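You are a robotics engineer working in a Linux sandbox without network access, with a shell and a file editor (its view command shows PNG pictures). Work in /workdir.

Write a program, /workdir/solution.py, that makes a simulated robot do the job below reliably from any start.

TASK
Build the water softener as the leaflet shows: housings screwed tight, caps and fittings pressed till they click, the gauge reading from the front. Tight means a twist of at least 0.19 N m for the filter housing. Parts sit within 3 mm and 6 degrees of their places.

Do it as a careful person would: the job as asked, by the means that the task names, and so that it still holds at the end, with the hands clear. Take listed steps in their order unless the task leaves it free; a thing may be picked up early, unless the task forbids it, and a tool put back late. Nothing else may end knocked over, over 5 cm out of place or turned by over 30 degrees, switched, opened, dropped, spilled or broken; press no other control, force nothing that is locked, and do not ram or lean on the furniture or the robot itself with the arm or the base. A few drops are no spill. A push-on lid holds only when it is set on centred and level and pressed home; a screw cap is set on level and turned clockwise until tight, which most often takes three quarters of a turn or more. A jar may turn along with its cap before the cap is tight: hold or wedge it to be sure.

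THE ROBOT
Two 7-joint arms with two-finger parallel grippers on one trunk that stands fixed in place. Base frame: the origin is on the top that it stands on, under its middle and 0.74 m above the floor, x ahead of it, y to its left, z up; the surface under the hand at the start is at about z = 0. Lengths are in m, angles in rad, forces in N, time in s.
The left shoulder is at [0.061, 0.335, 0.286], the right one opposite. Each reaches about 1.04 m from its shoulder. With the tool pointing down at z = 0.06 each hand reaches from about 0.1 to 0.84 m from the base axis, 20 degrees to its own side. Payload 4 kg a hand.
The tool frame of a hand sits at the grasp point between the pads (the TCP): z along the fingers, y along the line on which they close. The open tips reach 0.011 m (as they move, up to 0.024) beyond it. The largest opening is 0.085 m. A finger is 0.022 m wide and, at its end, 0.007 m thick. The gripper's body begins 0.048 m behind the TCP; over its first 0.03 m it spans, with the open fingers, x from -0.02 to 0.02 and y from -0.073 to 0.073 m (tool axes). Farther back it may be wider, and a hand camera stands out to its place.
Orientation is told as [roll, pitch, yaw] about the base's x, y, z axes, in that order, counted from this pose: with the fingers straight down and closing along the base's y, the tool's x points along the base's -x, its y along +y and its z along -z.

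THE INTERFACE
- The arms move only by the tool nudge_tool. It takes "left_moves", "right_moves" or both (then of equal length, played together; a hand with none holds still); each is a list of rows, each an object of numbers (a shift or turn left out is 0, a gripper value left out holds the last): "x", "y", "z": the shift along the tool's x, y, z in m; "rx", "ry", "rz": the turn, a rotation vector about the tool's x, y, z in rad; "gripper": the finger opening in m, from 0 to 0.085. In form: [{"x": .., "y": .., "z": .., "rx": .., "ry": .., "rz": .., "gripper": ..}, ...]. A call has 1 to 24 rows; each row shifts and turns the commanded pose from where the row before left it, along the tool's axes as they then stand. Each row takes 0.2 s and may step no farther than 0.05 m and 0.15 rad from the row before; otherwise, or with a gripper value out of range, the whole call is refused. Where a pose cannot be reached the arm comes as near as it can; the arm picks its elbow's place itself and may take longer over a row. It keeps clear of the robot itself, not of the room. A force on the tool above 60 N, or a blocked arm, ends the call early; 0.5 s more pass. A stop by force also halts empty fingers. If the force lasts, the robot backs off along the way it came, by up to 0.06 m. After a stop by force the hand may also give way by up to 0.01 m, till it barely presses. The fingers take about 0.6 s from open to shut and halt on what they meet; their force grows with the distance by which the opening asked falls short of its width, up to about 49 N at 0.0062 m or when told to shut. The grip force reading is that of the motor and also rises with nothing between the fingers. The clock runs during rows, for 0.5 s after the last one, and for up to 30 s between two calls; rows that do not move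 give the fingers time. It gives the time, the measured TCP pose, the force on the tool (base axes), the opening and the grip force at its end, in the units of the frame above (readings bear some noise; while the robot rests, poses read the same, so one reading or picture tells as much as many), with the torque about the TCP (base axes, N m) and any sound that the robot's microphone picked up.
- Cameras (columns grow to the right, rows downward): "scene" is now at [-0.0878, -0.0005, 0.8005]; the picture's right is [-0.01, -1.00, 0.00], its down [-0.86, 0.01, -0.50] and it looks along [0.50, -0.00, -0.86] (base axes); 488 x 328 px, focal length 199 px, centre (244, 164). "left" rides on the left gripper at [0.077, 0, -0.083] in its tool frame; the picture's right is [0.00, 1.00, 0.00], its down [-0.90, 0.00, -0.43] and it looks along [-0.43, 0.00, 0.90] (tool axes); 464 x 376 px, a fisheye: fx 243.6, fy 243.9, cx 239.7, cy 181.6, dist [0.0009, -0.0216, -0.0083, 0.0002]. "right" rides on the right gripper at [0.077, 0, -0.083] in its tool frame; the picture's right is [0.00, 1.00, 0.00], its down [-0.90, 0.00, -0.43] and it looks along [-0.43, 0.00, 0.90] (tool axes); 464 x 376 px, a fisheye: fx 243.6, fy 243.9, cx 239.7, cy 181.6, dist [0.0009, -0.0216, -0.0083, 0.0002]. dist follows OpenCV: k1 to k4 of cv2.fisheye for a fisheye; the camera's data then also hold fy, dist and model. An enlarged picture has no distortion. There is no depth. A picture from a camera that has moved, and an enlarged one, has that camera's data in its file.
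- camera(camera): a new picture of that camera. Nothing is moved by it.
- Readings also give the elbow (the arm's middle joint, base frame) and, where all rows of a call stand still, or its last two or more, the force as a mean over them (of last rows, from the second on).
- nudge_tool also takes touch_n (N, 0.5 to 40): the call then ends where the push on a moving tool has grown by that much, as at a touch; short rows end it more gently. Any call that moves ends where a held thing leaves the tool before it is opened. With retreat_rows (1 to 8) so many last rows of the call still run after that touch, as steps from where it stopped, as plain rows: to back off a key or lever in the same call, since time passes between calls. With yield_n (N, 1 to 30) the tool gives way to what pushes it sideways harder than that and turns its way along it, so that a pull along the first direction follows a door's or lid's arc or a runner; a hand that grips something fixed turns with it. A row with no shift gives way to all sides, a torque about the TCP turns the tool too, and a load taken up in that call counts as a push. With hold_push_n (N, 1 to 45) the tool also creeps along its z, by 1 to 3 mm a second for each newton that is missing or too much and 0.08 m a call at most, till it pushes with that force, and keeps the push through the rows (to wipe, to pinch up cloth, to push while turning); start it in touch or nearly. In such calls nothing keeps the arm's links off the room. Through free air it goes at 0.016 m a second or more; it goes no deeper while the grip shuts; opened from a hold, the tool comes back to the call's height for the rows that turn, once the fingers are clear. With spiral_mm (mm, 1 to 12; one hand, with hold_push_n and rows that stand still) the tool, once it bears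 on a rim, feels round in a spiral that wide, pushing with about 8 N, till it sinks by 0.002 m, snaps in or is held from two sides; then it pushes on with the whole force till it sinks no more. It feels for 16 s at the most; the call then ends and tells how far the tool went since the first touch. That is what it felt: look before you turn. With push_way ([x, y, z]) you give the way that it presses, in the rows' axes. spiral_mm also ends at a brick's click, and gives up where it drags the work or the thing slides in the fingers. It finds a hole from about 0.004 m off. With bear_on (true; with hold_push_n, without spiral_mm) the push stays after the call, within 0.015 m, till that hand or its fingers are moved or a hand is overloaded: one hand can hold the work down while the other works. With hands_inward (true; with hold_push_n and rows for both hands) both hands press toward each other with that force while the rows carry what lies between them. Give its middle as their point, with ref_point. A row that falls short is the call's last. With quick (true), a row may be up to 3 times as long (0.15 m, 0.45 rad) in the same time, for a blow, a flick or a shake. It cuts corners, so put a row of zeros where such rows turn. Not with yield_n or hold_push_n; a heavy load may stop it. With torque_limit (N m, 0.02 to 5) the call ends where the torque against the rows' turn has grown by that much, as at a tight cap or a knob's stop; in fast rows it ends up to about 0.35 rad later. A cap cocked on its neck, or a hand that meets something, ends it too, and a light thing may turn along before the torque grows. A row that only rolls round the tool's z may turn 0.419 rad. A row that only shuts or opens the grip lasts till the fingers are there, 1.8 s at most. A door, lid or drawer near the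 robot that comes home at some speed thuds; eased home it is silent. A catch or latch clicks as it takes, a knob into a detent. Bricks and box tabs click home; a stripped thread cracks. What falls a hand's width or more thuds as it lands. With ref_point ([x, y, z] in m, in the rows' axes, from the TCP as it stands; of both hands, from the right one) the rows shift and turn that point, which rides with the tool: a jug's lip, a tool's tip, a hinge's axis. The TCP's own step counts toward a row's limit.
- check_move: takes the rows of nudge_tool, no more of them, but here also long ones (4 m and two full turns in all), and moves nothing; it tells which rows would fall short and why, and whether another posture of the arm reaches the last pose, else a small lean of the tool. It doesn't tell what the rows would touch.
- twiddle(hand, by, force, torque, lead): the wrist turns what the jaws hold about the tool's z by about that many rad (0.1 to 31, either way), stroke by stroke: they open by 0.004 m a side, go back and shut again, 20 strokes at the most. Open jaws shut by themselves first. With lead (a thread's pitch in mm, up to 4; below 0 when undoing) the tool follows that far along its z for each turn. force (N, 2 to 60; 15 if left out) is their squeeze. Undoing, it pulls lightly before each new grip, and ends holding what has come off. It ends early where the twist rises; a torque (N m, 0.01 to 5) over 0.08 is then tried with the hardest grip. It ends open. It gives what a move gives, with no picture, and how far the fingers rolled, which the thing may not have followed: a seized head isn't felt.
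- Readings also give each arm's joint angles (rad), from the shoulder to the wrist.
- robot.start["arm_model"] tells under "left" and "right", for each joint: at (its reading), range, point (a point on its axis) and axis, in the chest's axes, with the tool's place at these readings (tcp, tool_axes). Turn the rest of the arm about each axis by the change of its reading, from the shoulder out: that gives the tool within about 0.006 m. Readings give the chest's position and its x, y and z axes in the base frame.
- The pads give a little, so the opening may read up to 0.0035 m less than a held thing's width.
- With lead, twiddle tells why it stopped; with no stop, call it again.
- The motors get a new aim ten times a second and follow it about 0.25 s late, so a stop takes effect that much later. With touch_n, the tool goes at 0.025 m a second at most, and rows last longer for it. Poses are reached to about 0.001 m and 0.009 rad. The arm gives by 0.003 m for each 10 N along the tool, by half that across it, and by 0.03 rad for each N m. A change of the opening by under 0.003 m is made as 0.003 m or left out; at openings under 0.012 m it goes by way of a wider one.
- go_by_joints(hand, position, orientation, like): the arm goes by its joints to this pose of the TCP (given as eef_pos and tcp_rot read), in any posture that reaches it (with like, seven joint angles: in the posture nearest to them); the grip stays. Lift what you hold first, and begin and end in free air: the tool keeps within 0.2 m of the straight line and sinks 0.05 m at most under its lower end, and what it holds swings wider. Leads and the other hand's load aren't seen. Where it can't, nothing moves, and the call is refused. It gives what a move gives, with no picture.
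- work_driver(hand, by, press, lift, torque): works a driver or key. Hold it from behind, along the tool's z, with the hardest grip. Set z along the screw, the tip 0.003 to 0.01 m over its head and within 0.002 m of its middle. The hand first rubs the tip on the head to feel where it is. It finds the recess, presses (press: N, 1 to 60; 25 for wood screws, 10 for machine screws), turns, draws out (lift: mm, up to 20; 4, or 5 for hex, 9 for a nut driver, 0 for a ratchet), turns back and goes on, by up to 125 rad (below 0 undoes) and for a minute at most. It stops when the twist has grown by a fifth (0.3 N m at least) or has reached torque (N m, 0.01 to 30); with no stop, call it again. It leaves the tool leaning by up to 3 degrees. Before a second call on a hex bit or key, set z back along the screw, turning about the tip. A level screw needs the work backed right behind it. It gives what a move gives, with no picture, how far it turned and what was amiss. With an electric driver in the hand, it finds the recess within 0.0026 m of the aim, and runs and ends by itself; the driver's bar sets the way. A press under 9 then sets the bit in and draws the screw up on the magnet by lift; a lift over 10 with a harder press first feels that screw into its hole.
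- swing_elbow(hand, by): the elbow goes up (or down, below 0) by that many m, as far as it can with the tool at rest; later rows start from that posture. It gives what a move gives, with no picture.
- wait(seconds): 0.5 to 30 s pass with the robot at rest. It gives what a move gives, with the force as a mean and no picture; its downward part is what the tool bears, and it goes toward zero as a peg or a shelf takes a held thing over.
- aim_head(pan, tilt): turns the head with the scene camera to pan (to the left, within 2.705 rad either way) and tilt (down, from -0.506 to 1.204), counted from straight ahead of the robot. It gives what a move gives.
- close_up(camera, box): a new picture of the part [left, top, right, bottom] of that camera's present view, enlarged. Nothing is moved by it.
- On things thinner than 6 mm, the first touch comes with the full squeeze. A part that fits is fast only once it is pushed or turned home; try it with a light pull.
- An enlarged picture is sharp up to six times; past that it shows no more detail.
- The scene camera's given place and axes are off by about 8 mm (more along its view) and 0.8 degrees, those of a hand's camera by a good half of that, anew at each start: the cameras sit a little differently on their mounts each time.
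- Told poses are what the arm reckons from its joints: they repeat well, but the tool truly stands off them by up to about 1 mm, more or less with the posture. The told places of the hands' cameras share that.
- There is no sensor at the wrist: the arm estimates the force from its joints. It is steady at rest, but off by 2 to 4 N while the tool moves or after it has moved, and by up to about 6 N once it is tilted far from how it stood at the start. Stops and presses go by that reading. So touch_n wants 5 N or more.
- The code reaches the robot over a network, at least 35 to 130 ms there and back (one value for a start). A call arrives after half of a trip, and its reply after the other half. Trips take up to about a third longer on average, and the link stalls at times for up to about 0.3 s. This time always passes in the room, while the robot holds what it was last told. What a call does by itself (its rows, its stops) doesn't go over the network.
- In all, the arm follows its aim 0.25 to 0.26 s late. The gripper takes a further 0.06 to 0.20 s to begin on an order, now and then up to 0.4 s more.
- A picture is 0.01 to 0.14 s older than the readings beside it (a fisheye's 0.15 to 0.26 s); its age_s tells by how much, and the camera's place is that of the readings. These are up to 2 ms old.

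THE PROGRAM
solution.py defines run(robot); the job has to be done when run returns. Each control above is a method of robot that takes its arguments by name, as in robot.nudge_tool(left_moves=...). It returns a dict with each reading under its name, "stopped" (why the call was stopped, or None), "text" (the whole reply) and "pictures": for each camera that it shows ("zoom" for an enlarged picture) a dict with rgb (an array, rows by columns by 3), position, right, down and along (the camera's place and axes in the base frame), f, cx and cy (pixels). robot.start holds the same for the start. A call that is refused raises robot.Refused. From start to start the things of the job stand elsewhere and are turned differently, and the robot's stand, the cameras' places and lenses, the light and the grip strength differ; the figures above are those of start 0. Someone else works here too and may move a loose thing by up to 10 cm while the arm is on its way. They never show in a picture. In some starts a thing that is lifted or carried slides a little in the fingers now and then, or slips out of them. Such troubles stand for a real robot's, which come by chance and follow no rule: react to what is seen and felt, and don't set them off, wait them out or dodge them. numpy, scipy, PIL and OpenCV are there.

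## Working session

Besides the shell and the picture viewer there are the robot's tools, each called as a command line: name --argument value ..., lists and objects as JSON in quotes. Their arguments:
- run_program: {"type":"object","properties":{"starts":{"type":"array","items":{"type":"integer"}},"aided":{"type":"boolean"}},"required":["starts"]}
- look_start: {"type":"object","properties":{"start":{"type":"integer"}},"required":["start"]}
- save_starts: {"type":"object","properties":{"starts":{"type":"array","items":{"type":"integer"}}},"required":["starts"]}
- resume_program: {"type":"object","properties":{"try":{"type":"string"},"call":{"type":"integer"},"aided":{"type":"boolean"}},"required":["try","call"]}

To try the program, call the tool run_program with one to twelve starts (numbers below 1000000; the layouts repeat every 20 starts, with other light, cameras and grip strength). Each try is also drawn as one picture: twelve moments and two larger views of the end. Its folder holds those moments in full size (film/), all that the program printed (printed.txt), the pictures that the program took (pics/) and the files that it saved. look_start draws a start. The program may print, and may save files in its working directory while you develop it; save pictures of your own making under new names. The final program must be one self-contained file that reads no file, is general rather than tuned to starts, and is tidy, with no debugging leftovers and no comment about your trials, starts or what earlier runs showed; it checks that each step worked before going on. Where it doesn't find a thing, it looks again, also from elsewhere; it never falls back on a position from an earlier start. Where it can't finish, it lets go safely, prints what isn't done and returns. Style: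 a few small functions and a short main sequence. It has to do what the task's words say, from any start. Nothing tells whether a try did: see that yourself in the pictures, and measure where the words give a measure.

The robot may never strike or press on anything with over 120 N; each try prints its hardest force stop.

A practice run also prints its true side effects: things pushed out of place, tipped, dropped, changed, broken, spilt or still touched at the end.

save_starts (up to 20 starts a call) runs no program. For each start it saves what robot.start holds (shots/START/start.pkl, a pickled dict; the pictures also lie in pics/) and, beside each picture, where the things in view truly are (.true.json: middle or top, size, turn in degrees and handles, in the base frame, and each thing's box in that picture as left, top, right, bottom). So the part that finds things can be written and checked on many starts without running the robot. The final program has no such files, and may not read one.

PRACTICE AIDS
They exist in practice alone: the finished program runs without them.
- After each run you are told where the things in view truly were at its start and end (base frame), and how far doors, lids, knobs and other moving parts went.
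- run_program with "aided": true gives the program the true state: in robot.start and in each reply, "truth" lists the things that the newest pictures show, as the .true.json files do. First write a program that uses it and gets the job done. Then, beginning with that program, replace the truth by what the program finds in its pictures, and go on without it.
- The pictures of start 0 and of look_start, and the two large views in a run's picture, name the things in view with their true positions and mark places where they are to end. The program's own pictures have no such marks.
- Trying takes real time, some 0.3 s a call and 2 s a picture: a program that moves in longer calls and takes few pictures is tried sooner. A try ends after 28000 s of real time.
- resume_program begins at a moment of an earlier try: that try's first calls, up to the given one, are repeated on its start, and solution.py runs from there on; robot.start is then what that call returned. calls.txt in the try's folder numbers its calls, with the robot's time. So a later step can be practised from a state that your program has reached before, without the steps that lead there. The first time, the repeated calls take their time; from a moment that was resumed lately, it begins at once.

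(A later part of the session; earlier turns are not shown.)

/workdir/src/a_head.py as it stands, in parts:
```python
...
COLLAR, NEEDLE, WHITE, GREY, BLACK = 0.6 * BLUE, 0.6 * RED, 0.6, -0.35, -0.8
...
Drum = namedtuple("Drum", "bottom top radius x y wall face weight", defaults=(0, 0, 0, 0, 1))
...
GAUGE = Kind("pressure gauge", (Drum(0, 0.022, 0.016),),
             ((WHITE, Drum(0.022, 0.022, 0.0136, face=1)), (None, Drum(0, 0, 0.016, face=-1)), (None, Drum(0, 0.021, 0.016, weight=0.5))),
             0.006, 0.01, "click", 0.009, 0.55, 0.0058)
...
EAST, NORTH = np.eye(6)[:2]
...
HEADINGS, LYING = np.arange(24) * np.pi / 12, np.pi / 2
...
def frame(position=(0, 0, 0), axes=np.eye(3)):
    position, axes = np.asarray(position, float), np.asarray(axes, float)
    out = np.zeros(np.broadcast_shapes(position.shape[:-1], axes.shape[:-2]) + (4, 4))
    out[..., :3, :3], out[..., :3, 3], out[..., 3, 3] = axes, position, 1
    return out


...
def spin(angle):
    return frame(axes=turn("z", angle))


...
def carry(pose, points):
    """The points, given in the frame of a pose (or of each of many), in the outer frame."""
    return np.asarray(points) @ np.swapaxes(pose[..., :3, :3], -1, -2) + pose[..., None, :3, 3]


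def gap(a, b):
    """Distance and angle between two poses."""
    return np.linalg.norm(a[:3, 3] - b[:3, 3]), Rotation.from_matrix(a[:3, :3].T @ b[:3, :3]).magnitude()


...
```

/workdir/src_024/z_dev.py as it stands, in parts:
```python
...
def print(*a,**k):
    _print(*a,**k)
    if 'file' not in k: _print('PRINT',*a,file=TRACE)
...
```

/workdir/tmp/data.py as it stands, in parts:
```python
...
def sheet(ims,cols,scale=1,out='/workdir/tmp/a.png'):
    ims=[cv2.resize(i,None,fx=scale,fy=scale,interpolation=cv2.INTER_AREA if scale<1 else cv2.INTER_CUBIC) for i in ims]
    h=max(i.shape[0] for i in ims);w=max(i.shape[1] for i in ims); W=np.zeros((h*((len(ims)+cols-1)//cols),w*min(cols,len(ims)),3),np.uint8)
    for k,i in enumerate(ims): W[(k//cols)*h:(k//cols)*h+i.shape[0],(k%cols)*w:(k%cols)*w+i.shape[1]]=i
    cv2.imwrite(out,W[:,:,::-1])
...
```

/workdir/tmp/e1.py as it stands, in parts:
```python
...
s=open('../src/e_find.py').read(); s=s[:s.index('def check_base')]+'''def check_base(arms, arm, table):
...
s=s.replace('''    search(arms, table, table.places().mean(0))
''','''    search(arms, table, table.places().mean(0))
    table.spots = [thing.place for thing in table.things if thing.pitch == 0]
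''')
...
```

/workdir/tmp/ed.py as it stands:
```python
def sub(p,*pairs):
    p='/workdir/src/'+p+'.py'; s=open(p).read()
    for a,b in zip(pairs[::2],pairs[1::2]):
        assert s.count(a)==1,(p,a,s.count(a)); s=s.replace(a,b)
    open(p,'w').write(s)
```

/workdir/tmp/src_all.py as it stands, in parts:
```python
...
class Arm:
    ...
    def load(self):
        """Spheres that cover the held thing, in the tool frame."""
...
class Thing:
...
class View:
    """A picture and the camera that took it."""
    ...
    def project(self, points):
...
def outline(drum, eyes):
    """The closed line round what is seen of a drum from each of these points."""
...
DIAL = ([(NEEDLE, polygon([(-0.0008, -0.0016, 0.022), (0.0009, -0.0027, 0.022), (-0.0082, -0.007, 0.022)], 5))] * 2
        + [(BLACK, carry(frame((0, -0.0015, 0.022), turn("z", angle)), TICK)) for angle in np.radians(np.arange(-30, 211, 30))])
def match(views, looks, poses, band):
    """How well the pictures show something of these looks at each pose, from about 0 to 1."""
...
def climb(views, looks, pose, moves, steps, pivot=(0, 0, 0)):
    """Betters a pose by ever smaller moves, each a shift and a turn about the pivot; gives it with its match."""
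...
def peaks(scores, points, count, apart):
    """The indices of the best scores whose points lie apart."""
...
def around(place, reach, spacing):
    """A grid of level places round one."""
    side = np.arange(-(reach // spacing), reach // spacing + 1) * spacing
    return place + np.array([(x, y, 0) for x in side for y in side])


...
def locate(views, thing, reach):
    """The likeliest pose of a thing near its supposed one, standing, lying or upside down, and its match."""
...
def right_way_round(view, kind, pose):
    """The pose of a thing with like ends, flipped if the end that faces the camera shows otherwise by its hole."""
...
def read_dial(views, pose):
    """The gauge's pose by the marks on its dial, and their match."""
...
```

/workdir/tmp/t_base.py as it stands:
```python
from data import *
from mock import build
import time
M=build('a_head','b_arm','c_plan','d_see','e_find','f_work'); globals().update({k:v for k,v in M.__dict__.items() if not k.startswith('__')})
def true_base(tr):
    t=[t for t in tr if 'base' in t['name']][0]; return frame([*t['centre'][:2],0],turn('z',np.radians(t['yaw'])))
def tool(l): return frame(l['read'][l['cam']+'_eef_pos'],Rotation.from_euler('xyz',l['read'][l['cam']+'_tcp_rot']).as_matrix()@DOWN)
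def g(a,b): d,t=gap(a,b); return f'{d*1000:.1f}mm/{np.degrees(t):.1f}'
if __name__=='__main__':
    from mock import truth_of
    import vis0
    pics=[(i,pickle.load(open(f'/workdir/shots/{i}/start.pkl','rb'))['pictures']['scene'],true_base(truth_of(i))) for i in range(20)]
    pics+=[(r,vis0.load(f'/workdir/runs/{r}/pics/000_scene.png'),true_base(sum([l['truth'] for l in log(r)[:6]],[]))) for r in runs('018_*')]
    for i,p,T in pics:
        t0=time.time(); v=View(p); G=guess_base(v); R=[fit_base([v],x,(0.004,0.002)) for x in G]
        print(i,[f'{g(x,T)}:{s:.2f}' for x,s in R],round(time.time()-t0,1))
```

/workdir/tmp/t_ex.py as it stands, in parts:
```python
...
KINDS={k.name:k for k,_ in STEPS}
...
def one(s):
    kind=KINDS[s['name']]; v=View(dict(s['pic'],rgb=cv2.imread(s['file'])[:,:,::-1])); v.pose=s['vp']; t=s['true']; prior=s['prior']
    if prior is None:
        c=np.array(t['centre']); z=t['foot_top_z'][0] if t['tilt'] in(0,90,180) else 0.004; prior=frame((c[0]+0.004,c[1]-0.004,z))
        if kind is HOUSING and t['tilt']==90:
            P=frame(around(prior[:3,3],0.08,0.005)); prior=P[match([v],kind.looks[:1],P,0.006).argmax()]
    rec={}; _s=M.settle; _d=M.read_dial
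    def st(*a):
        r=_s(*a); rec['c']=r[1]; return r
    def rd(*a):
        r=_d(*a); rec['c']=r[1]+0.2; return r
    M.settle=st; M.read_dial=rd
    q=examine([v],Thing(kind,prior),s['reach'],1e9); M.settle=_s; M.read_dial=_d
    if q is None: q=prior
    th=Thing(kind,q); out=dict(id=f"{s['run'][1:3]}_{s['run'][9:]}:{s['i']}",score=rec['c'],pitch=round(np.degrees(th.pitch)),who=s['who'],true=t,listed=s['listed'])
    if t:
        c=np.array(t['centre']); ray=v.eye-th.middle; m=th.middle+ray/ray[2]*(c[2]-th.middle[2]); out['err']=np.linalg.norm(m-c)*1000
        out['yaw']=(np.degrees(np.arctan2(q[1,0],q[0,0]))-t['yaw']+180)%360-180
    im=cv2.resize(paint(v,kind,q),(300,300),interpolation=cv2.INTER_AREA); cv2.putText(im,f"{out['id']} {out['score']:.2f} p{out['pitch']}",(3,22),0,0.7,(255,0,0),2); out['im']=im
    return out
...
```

View /workdir/tmp/a.png

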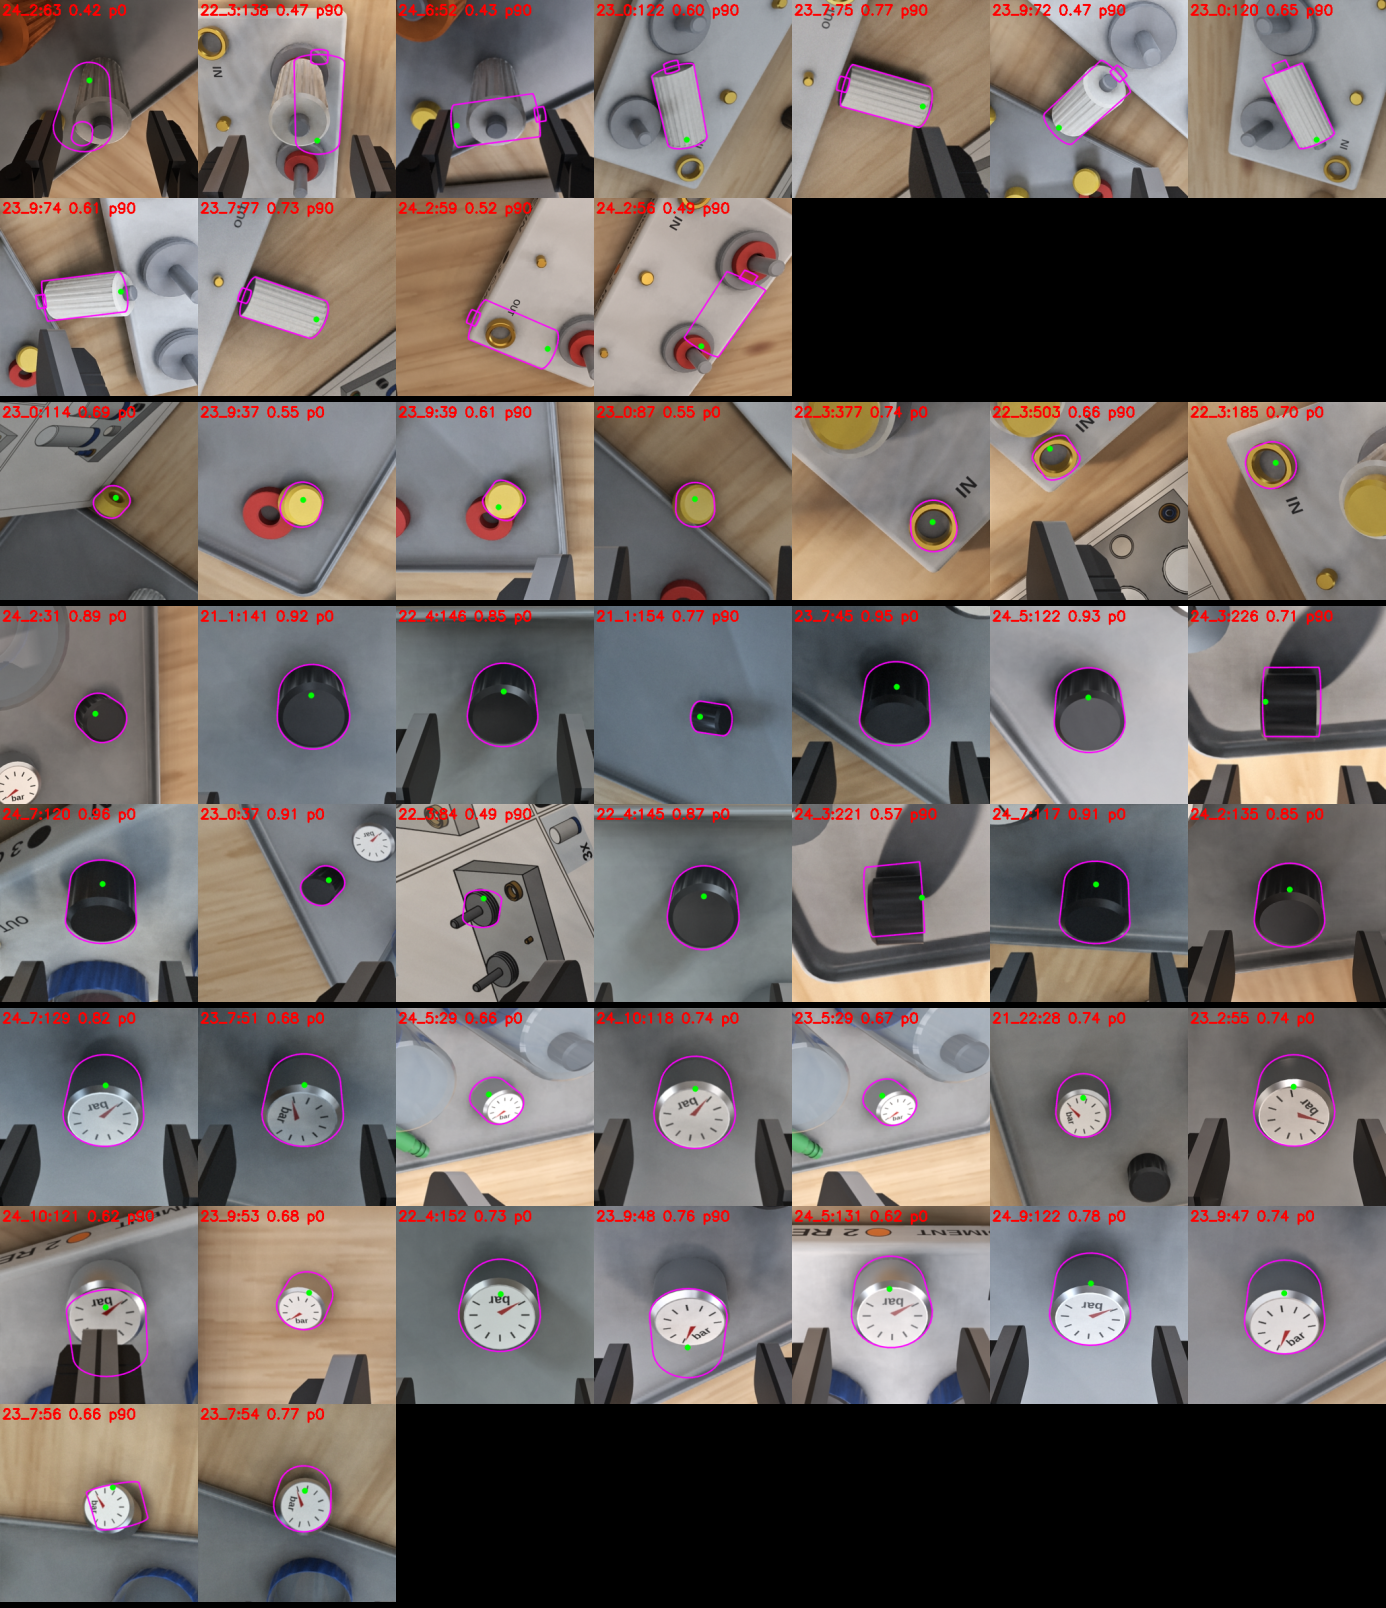

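```bash
cd /workdir/tmp && cat > t_g.py <<'E'
from t_base import *
from multiprocessing import Pool
def one(s):
    v=View(dict(s['pic'],rgb=cv2.imread(s['file'])[:,:,::-1])); v.pose=s['vp']; t=s['true']; prior=s['prior']
    if prior is None: c=np.array(t['centre']); prior=frame((c[0]+0.002,c[1]-0.002,t['foot_top_z'][0]))
    p0,s0=M.locate([v],Thing(GAUGE,prior),s['reach'])
    if Thing(GAUGE,p0).pitch: return dict(bad=1,s0=s0,id=f"{s['run'][1:3]}_{s['run'][9:]}:{s['i']}")
    q,sc=M.read_dial([v],p0)
    yaw=(np.degrees(np.arctan2(q[1,0],q[0,0]))-t['yaw']+180)%360-180
    im=v.picture['rgb'].copy()
    for col,line in M.DIAL: cv2.polylines(im,[(v.project(carry(q,line))*8).astype(np.int32)],True,(0,200,0),1,cv2.LINE_AA,3)
    c=v.project(carry(q,[(0,0,0.022)]))[0]; r=0.02*v.picture['f']/np.linalg.norm(v.eye-q[:3,3]); A=np.array([[150/r,0,150-150/r*c[0]],[0,150/r,150-150/r*c[1]]])
    im=cv2.warpAffine(im,A,(300,300)); id=f"{s['run'][1:3]}_{s['run'][9:]}:{s['i']}"
    cv2.putText(im,f"{id} {sc:.2f} y{yaw:.0f}",(3,22),0,0.7,(255,0,0),2)
    return dict(bad=0,yaw=yaw,sc=sc,s0=s0,im=im,shift=gap(p0,q)[0]*1000,id=id,who=s['who'])
if __name__=='__main__':
    S=[s for s in pickle.load(open('set.pkl','rb')) if 'gauge' in s['name'] and s['true'] and s['true']['tilt']<5]
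    with Pool(2) as p: R=p.map(one,S)
    print('not upright',[(r['id'],round(r['s0'],2)) for r in R if r['bad']]); R=[r for r in R if not r['bad']]
    ok=[r for r in R if abs(r['yaw'])<5]; no=[r for r in R if abs(r['yaw'])>=5]
    print(len(ok),'ok',np.percentile([r['sc'] for r in ok],[0,5,25,50]),'yaw',np.percentile([r['yaw'] for r in ok],[0,25,50,75,100]),'shift',np.percentile([r['shift'] for r in ok],[50,90,100]),'s0',np.percentile([r['s0'] for r in R],[0,5,50]))
    print(len(no),'wrong',[(round(r['yaw']),round(r['sc'],2)) for r in no])
    sheet([r['im'] for r in no[:14]+ok[:7]],7,0.66)
E
OMP_NUM_THREADS=1 python t_g.py
```

```text
not upright [('21_22:28', np.float64(0.73)), ('22_4:29', np.float64(0.73)), ('22_4:152', np.float64(0.76)), ('22_4:153', np.float64(0.7)), ('23_0:102', np.float64(0.75)), ('23_2:30', np.float64(0.74)), ('23_2:55', np.float64(0.72)), ('23_5:29', np.float64(0.66)), ('23_7:51', np.float64(0.68)), ('23_9:47', np.float64(0.74)), ('23_9:48', np.float64(0.75)), ('23_9:53', np.float64(0.68)), ('24_0:699', np.float64(0.75)), ('24_10:30', np.float64(0.7)), ('24_10:118', np.float64(0.72)), ('24_10:121', np.float64(0.61)), ('24_2:30', np.float64(0.66)), ('24_2:139', np.float64(0.7)), ('24_2:140', np.float64(0.72)), ('24_5:29', np.float64(0.65)), ('24_5:131', np.float64(0.62)), ('24_7:129', np.float64(0.83)), ('24_9:122', np.float64(0.78)), ('24_9:125', np.float64(0.66))]
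37 ok [0.41 0.5  0.62 0.67] yaw [-0.73 -0.06  0.    0.03  0.52] shift [0.22 0.45 0.73] s0 [0.54 0.59 0.72]
0 wrong []
```

View /workdir/tmp/a.png

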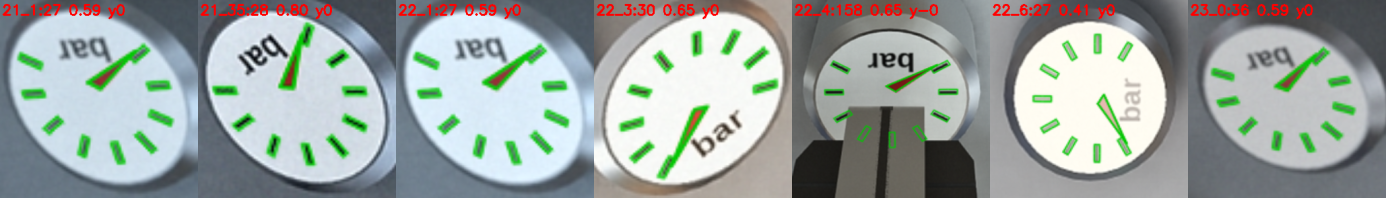

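```bash
cd /workdir/tmp && python - <<'E'
from ed import sub
sub('a_head','''             ((WHITE, Drum(0.022, 0.022, 0.0136, face=1)), (None, Drum(0, 0, 0.016, face=-1)), (None, Drum(0, 0.021, 0.016, weight=0.5))),
             0.006, 0.01, "click", 0.009, 0.55, 0.0058)''','''             ((WHITE, Drum(0.022, 0.022, 0.0136, face=1, weight=2)), (None, Drum(0, 0, 0.0058, face=-1, weight=2)),
              (None, Drum(0, 0.021, 0.016, weight=0.5))), 0.006, 0.01, "click", 0.009, 0.55)''')
E
OMP_NUM_THREADS=1 python t_g.py;  OMP_NUM_THREADS=1 python t_ex.py gauge 70 all
```

```text
not upright [('21_22:28', np.float64(0.6)), ('23_2:55', np.float64(0.55)), ('23_9:48', np.float64(0.52)), ('24_10:118', np.float64(0.55)), ('24_10:121', np.float64(0.55)), ('24_2:140', np.float64(0.63)), ('24_9:125', np.float64(0.45))]
54 ok [0.41 0.52 0.62 0.68] yaw [-0.73 -0.45  0.    0.03  0.52] shift [0.28 0.51 0.73] s0 [0.58 0.6  0.76]
0 wrong []
upright 61 score [0.46 0.55 0.79 0.87 0.95 1.03 1.11] err [ 1.27  2.34 11.39] bad 7
odd 4 score [0.61 0.61 0.63 0.7  0.78 0.79 0.79] err [2.35 3.44 3.71] bad 2
14 s
```

View /workdir/tmp/a.png

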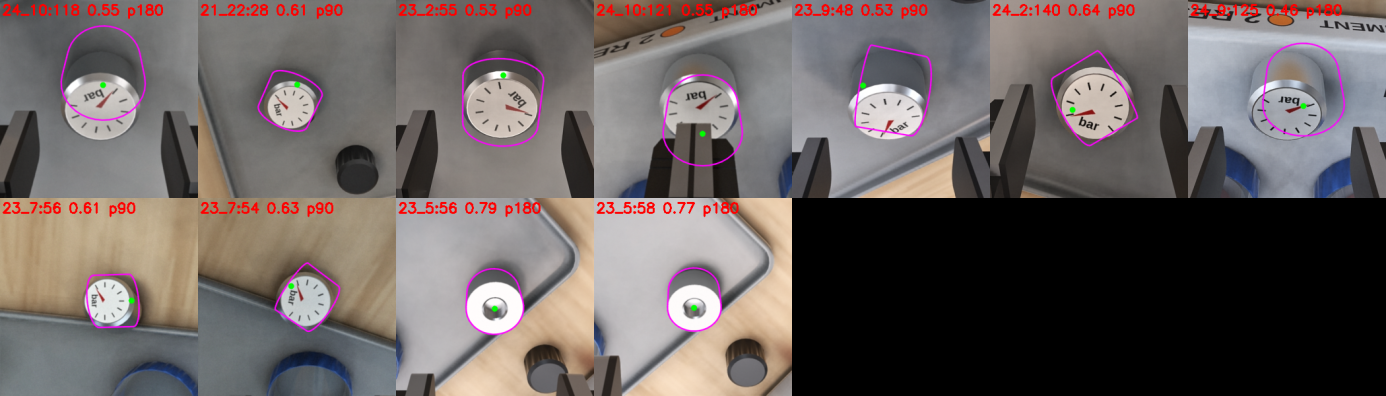

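```bash
cd /workdir/tmp && python - <<'E'
from ed import sub
sub('d_see','''def settle(views, kind, pose, steps):
    """Betters the pose of a thing that rests on the table, at the height that it has."""
    turning = [(0, 0, 0, 0, 0, 2 / kind.height)] * int(Thing(kind, pose).pitch == LYING)
    return climb(views, kind.looks, pose, [EAST, NORTH] + turning, steps, (0, 0, kind.mark))
''','''def read_dial(views, pose):
    """The gauge's pose by the marks on its dial, and their match, raised as they are finer than an outline."""
    poses = frame(around(np.zeros(3), 0.0031, 0.001))[:, None] @ pose @ spin(np.arange(72) * np.pi / 36)
    poses, moves = poses.reshape(-1, 4, 4), [EAST, NORTH, (0, 0, 0, *(90 * pose[:3, 2]))]
    likeliest = peaks(match(views, DIAL, poses, 0.001) + 1, poses[:, :3, 0], 4, 0.3)
    pose, clear = max((climb(views, DIAL, poses[i], moves, (0.0004, 0.0002, 0.0001)) for i in likeliest), key=lambda fit: fit[1])
    return pose, clear + 0.2


def settle(views, kind, pose, steps):
    """Betters the pose of a thing that rests on the table, at the height that it has."""
    pitch, pixel = Thing(kind, pose).pitch, np.linalg.norm(views[-1].eye - pose[:3, 3]) / views[-1].picture["f"]
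    turning = [(0, 0, 0, 0, 0, 2 / kind.height)] * int(pitch == LYING)
    fit = climb(views, kind.looks, pose, [EAST, NORTH] + turning, steps, (0, 0, kind.mark))
    return read_dial(views, fit[0]) if kind is GAUGE and pitch == 0 and pixel < 0.0005 else fit
''','''def read_dial(views, pose):
    """The gauge's pose by the marks on its dial, and their match."""
    poses = frame(around(np.zeros(3), 0.0031, 0.001))[:, None] @ pose @ spin(np.arange(72) * np.pi / 36)
    scores = match(views, DIAL, poses.reshape(-1, 4, 4), 0.001)
    poses, moves = poses.reshape(-1, 4, 4), [EAST, NORTH, (0, 0, 0, *(90 * pose[:3, 2]))]
    fits = [climb(views, DIAL, poses[i], moves, (0.0004, 0.0002, 0.0001)) for i in peaks(scores + 1, poses[:, :3, 0], 4, 0.3)]
    return max(fits, key=lambda fit: fit[1])


''','','''    clear = settle(views[-1:], kind, pose, (0.0005,))[1]
    if kind is GAUGE and found.pitch == 0:
        pose, dial = read_dial(views, pose)
        clear = dial + 0.2
    else:
        pose = right_way_round(views[-1], kind, pose)
    return pose if clear * trust > kind.sure else None
''','''    clear = settle(views[-1:], kind, pose, (0.0005,))[1]
    return right_way_round(views[-1], kind, pose) if clear * trust > kind.sure else None
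''')
E
sed -i 's/rec\[.c.\]=r\[1\]+0.2/rec["c"]=r[1]/' t_ex.py
OMP_NUM_THREADS=1 python t_ex.py gauge 70 all; cp a.png b.png
cat > t_false.py <<'E'
# scores of a kind on pictures of other things
from t_ex import *
def two(s):
    s=dict(s,name=NAME,true=None); 
    if s['prior'] is None or s['prior'][2,2]<0.9: return None
    return one(s)
NAME=[n for n in KINDS if sys.argv[1] in n][0]
if __name__=='__main__':
    S=[s for s in pickle.load(open('set.pkl','rb')) if s['name']!=NAME and 'confirm' in s['who']]
    rng=np.random.default_rng(0); S=[S[i] for i in rng.permutation(len(S))[:int(sys.argv[2])]]
    with Pool(2) as p: R=[r for r in p.map(two,S) if r]
    R.sort(key=lambda r:-r['score']); print(NAME,len(R),np.percentile([r['score'] for r in R],[50,75,90,97,100])); sheet([r['im'] for r in R[:14]],7,0.66)
E
OMP_NUM_THREADS=1 python t_false.py gauge 150; python - <<'E'
import cv2, numpy as np
ims=[cv2.imread(f) for f in ('b.png','a.png')]
W=max(i.shape[1] for i in ims)
cv2.imwrite('a.png',np.vstack([np.pad(i,((0,6),(0,W-i.shape[1]),(0,0))) for i in ims]))
E
```

```text
upright 61 score [0.61 0.72 0.84 0.91 0.97 1.05 1.11] err [1.27 2.04 2.44] bad 0
odd 4 score [0.67 0.68 0.74 0.77 0.78 0.79 0.79] err [4.07 6.4  6.48] bad 2
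23 s
pressure gauge 58 [0.52 0.6  0.66 0.81 0.83]
```

View /workdir/tmp/a.png

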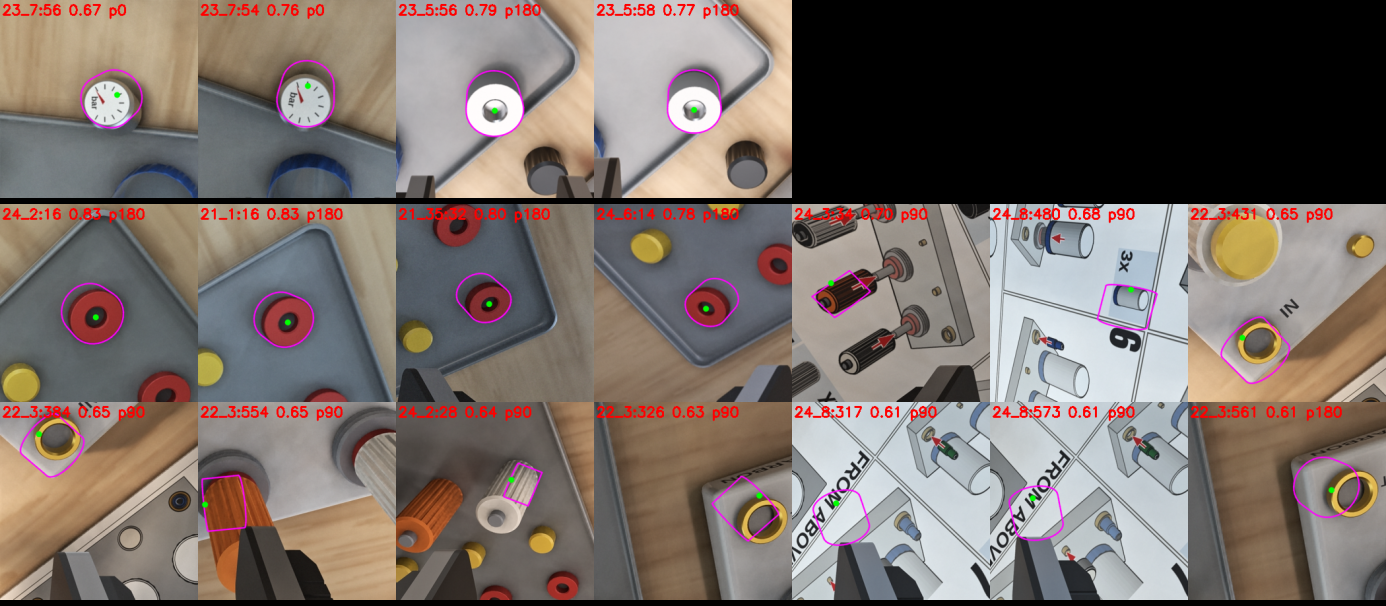

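```bash
cd /workdir/tmp && cat > t_fd.py <<'E'
from t_ex import *
def two(s):
    if s['prior'] is None or s['prior'][2,2]<0.9: return None
    v=View(dict(s['pic'],rgb=cv2.imread(s['file'])[:,:,::-1])); v.pose=s['vp']
    return M.read_dial([v],s['prior'])[1]-0.2
if __name__=='__main__':
    S=[s for s in pickle.load(open('set.pkl','rb')) if 'gauge' not in s['name']]
    rng=np.random.default_rng(0); S=[S[i] for i in rng.permutation(len(S))[:120]]
    with Pool(2) as p: R=[r for r in p.map(two,S) if r]
    print(len(R),np.percentile(R,[50,75,90,97,100]))
E
export OMP_NUM_THREADS=1; python t_fd.py; for k in sediment carbon housing knob; do python t_false.py $k 200; cp a.png ex_$k.png; done;  python - <<'E'
import cv2, numpy as np
ims=[cv2.imread(f'ex_{k}.png') for k in ('sediment','carbon','housing','knob')]
W=max(i.shape[1] for i in ims)
cv2.imwrite('a.png',np.vstack([np.pad(i,((0,6),(0,W-i.shape[1]),(0,0))) for i in ims]))
E
```

```text
83 [0.06 0.09 0.15 0.2  0.26]
sediment cartridge 80 [0.38 0.48 0.58 0.68 0.7 ]
carbon cartridge 79 [0.26 0.32 0.33 0.35 0.36]
filter housing 78 [0.2  0.23 0.25 0.27 0.3 ]
blending knob 95 [0.23 0.27 0.3  0.39 0.41]
```

View /workdir/tmp/a.png

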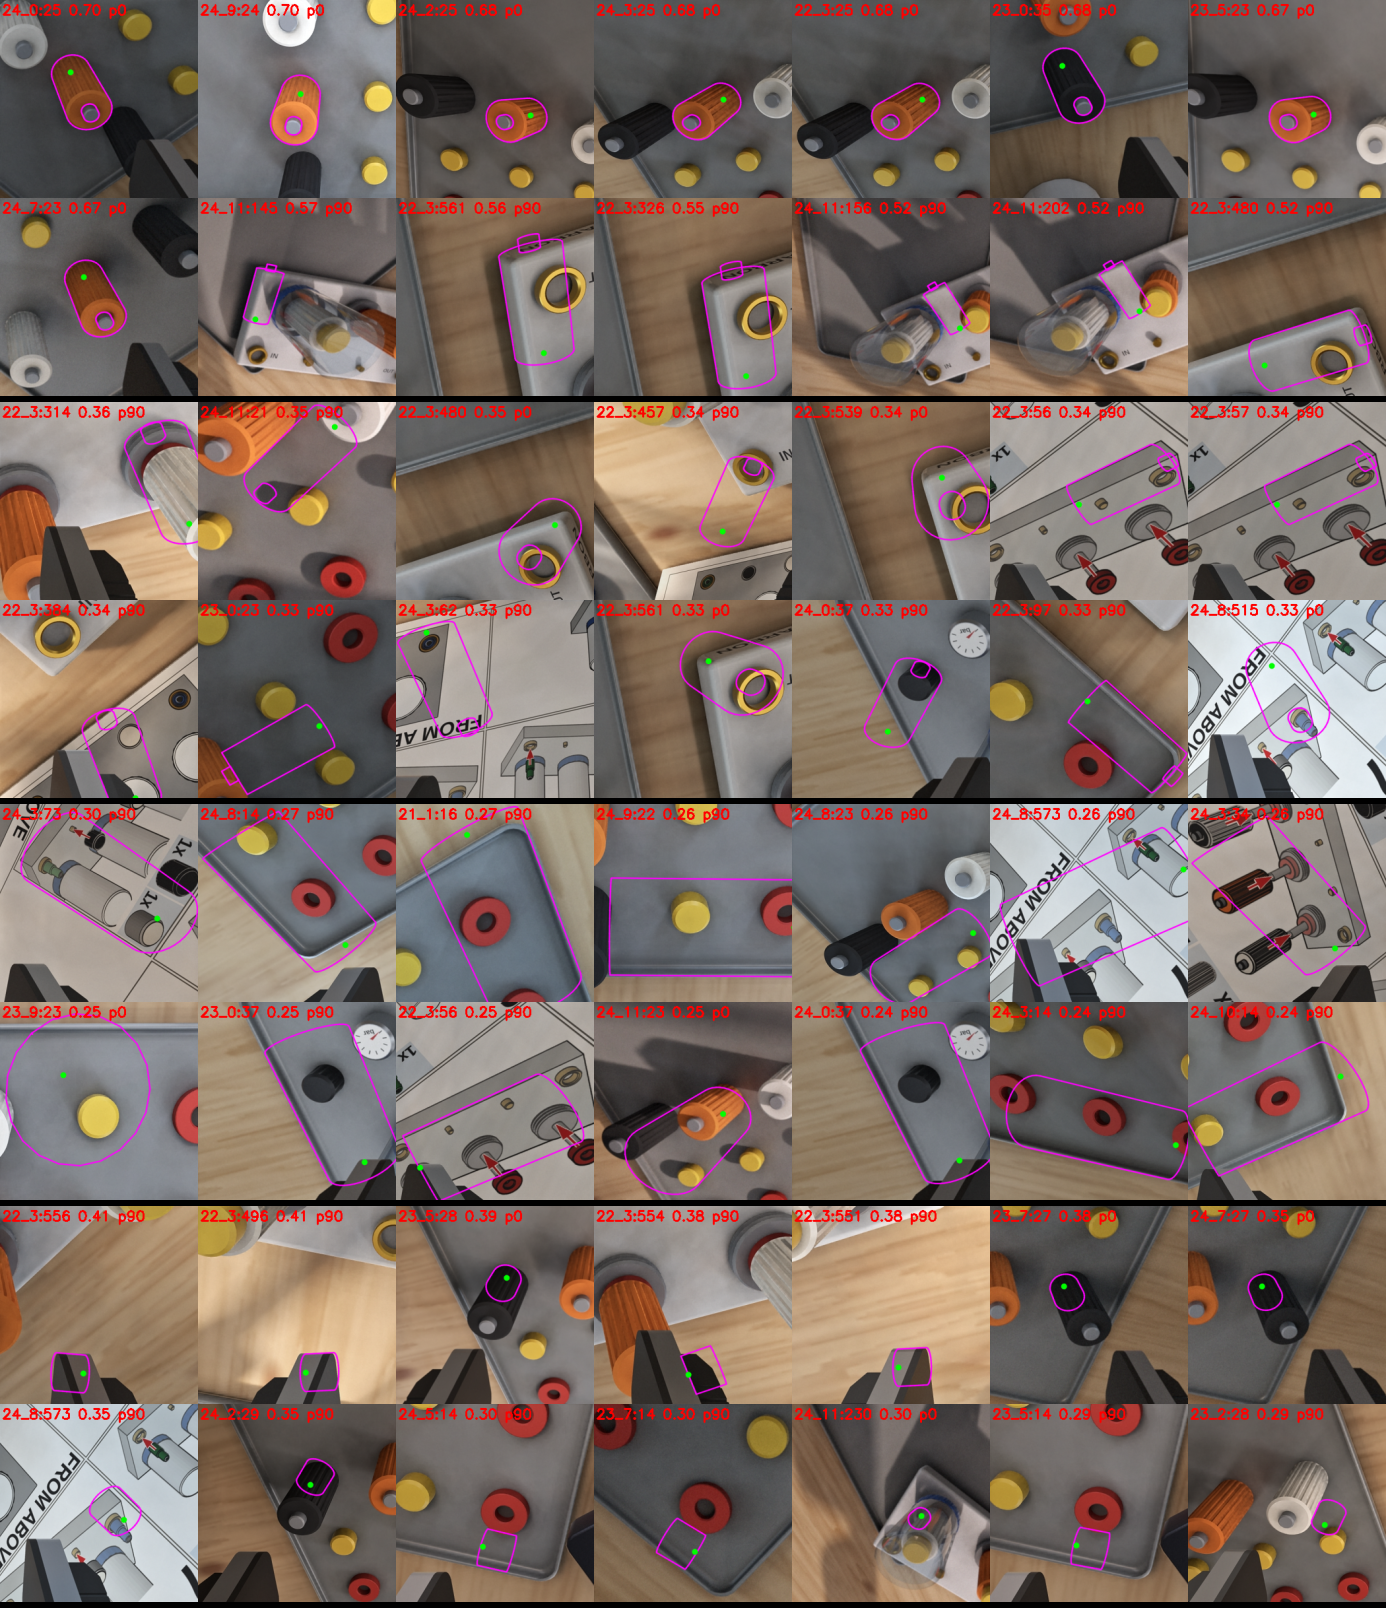

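```bash
cd /workdir/tmp && python - <<'E'
from ed import sub
sub('a_head','''    looks = ((colour, Drum(0.0015, 0.0651, 0.0174, weight=0.3 if colour == WHITE else 1)),
             (None, Drum(0.0665, 0.0735, 0.0058, weight=1.5)), (None, Drum(0.0651, 0.0651, 0.0174, face=1)))
    looks += ((None, Drum(0.0015, 0.0651, 0.0174, weight=0.7)),) * (colour == WHITE)
''','''    side, neck, top = Drum(0.0015, 0.0651, 0.0174), Drum(0.0665, 0.0735, 0.0058, weight=1.5), Drum(0.0651, 0.0651, 0.0174, face=1)
    looks = (colour, side), (None, neck), (None, top)
    if colour == WHITE:     # its shaded side is no brighter than a tray
        looks = (WHITE, side._replace(weight=0.3)), (None, side._replace(weight=0.7)), (None, neck), (WHITE, top)
''','0.006, 0.01, "click", 0.009, 0.55)','0.006, 0.01, "click", 0.009, 0.68)')
sub('d_see','return pose, clear + 0.2','return pose, 1.7 * clear',
'if clear * trust > kind.sure else None','if clear * (trust if found.pitch == thing.pitch else 1) > kind.sure else None')
E
sed -i 's/s\[.reach.\],1e9)/s["reach"],1e9)/' t_ex.py
grep -n "examine(\[v\]" t_ex.py
sed -i 's/    q=examine(\[v\],Thing(kind,prior),s\["reach"\],1e9)/    import dataclasses; q=examine([v],Thing(kind,prior),s["reach"],1e9) ; q=q if q is not None else M.locate([v],Thing(kind,prior),s["reach"])[0]/' t_ex.py
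export OMP_NUM_THREADS=1; python t_ex.py sediment 200; cp a.png b.png; python t_false.py sediment 200;  python - <<'E'
import cv2, numpy as np
ims=[cv2.imread(f) for f in ('b.png','a.png')]
W=max(i.shape[1] for i in ims)
cv2.imwrite('a.png',np.vstack([np.pad(i,((0,6),(0,W-i.shape[1]),(0,0))) for i in ims]))
E
```

```text
23:    q=examine([v],Thing(kind,prior),s["reach"],1e9); M.settle=_s; M.read_dial=_d
upright 100 score [0.48 0.54 0.7  0.81 0.86 0.91 0.92] err [ 1.28  1.88 30.7 ] bad 2
odd 10 score [0.45 0.46 0.59 0.69 0.77 0.81 0.83] err [ 4.29 11.43 19.53] bad 6
none 4 score [0.19 0.22 0.34 0.44 0.49 0.51 0.51] bad 2
19 s
sediment cartridge 80 [0.28 0.33 0.48 0.52 0.57]
```

View /workdir/tmp/a.png

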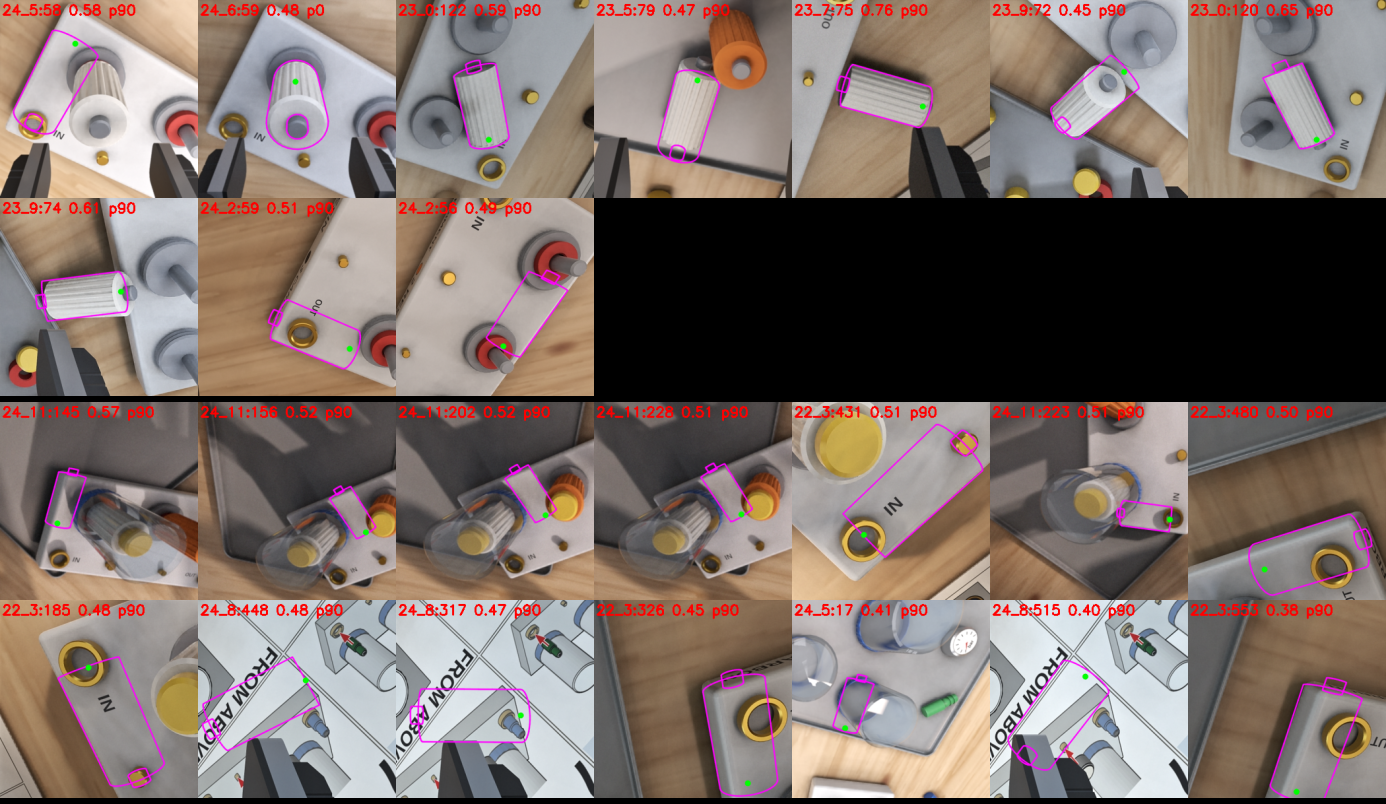

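```bash
cd /workdir && grep -h REFUSED runs/02[2-4]*/trace.txt | cut -c1-330 | awk '{print}' | sed 's/{.*} //' | sort | uniq -c | sort -rn | head; grep -c "swing<" runs/024*/trace.txt; grep -h "swing<" runs/024*/trace.txt | grep STOP | cut -c1-260 | head; grep -h PRINT runs/024*/trace.txt | sort | uniq -c | sort -rn
```

```text
      7   REFUSED swing<travel<make_room<go left it found no way there; nothing moved
      4   REFUSED swing<travel<go<approach left it found no way there; nothing moved
      2   REFUSED swing<travel<set_down right it found no way there; nothing moved
      2   REFUSED swing<travel<go<approach right it found no way there; nothing moved
      1   REFUSED swing<travel<set_down left it found no way there; nothing moved
runs/024_start0/trace.txt:447
runs/024_start10/trace.txt:93
runs/024_start11/trace.txt:164
runs/024_start2/trace.txt:106
runs/024_start3/trace.txt:179
runs/024_start5/trace.txt:89
runs/024_start6/trace.txt:70
runs/024_start7/trace.txt:92
runs/024_start8/trace.txt:475
runs/024_start9/trace.txt:95
897 1459.0 L swing<travel<insert {'off': 0.47} [0.6481, 0.3689, 0.1269] [-0.004, 0.003, 2.897] F [-0.8, -1.2, 1.8] w 0.026 46.6 STOP stopped (left hand): the force on the tool passed its limit at 103 N (the readings are from after the stop) 
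454 836.0 R swing<travel<go<recover {'off': 0.02} [0.2112, 0.2687, 0.2494] [-0.014, -0.011, 2.627] F [-0.9, -1.4, -3.0] w 0.0508 0.1 STOP stopped (right hand): the held thing left the tool {'heard': 'thud'}
     10 PRINT filter housing: it is no longer where it was
      6 PRINT The water softener is built.
      5 PRINT inlet nipple: the base is not to be seen
      3 PRINT sealing ring: the fingers did not close on it
      3 PRINT sealing ring: it is no longer where it was
      3 PRINT blending knob: it needs another grasp
      2 PRINT pressure gauge: it needs another grasp
      2 PRINT outlet nipple: it needs another grasp
      2 PRINT filter housing: it did not go on to its seat
      2 PRINT cartridge cap: the fingers did not close on it
      2 PRINT cartridge cap: it is no longer where it was
      2 PRINT blending knob: it is no longer where it was
      2 PRINT blending knob: it did not go on to its seat
      1 PRINT sediment cartridge: it is no longer where it was
      1 PRINT sealing ring: the hand did not get round it
      1 PRINT sealing ring: it did not go on to its seat
      1 PRINT pressure gauge: the base is not to be seen
      1 PRINT outlet nipple: the hand did not get round it
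      1 PRINT outlet nipple: it did not click
      1 PRINT inlet nipple: the hand did not get round it
      1 PRINT inlet nipple: it needs another grasp
      1 PRINT inlet nipple: it is no longer where it was
      1 PRINT filter housing: the hand did not get round it
      1 PRINT filter housing: the base is not to be seen
      1 PRINT blending knob: the arm did not get there
      1 PRINT Stopped, as the inlet nipple could not be fitted. Not done: inlet nipple, outlet nipple, blending knob, pressure gauge.
      1 PRINT Stopped, as the filter housing could not be fitted. Not done: filter housing, filter housing, filter housing, inlet nipple, outlet nipple, blending knob, pressure gauge.
      1 PRINT Stopped, as the blending knob could not be fitted. Not done: blending knob, pressure gauge.
      1 PRINT Stopped, as it slipped out of the fingers. Not done: filter housing, inlet nipple, outlet nipple, blending knob, pressure gauge.
```

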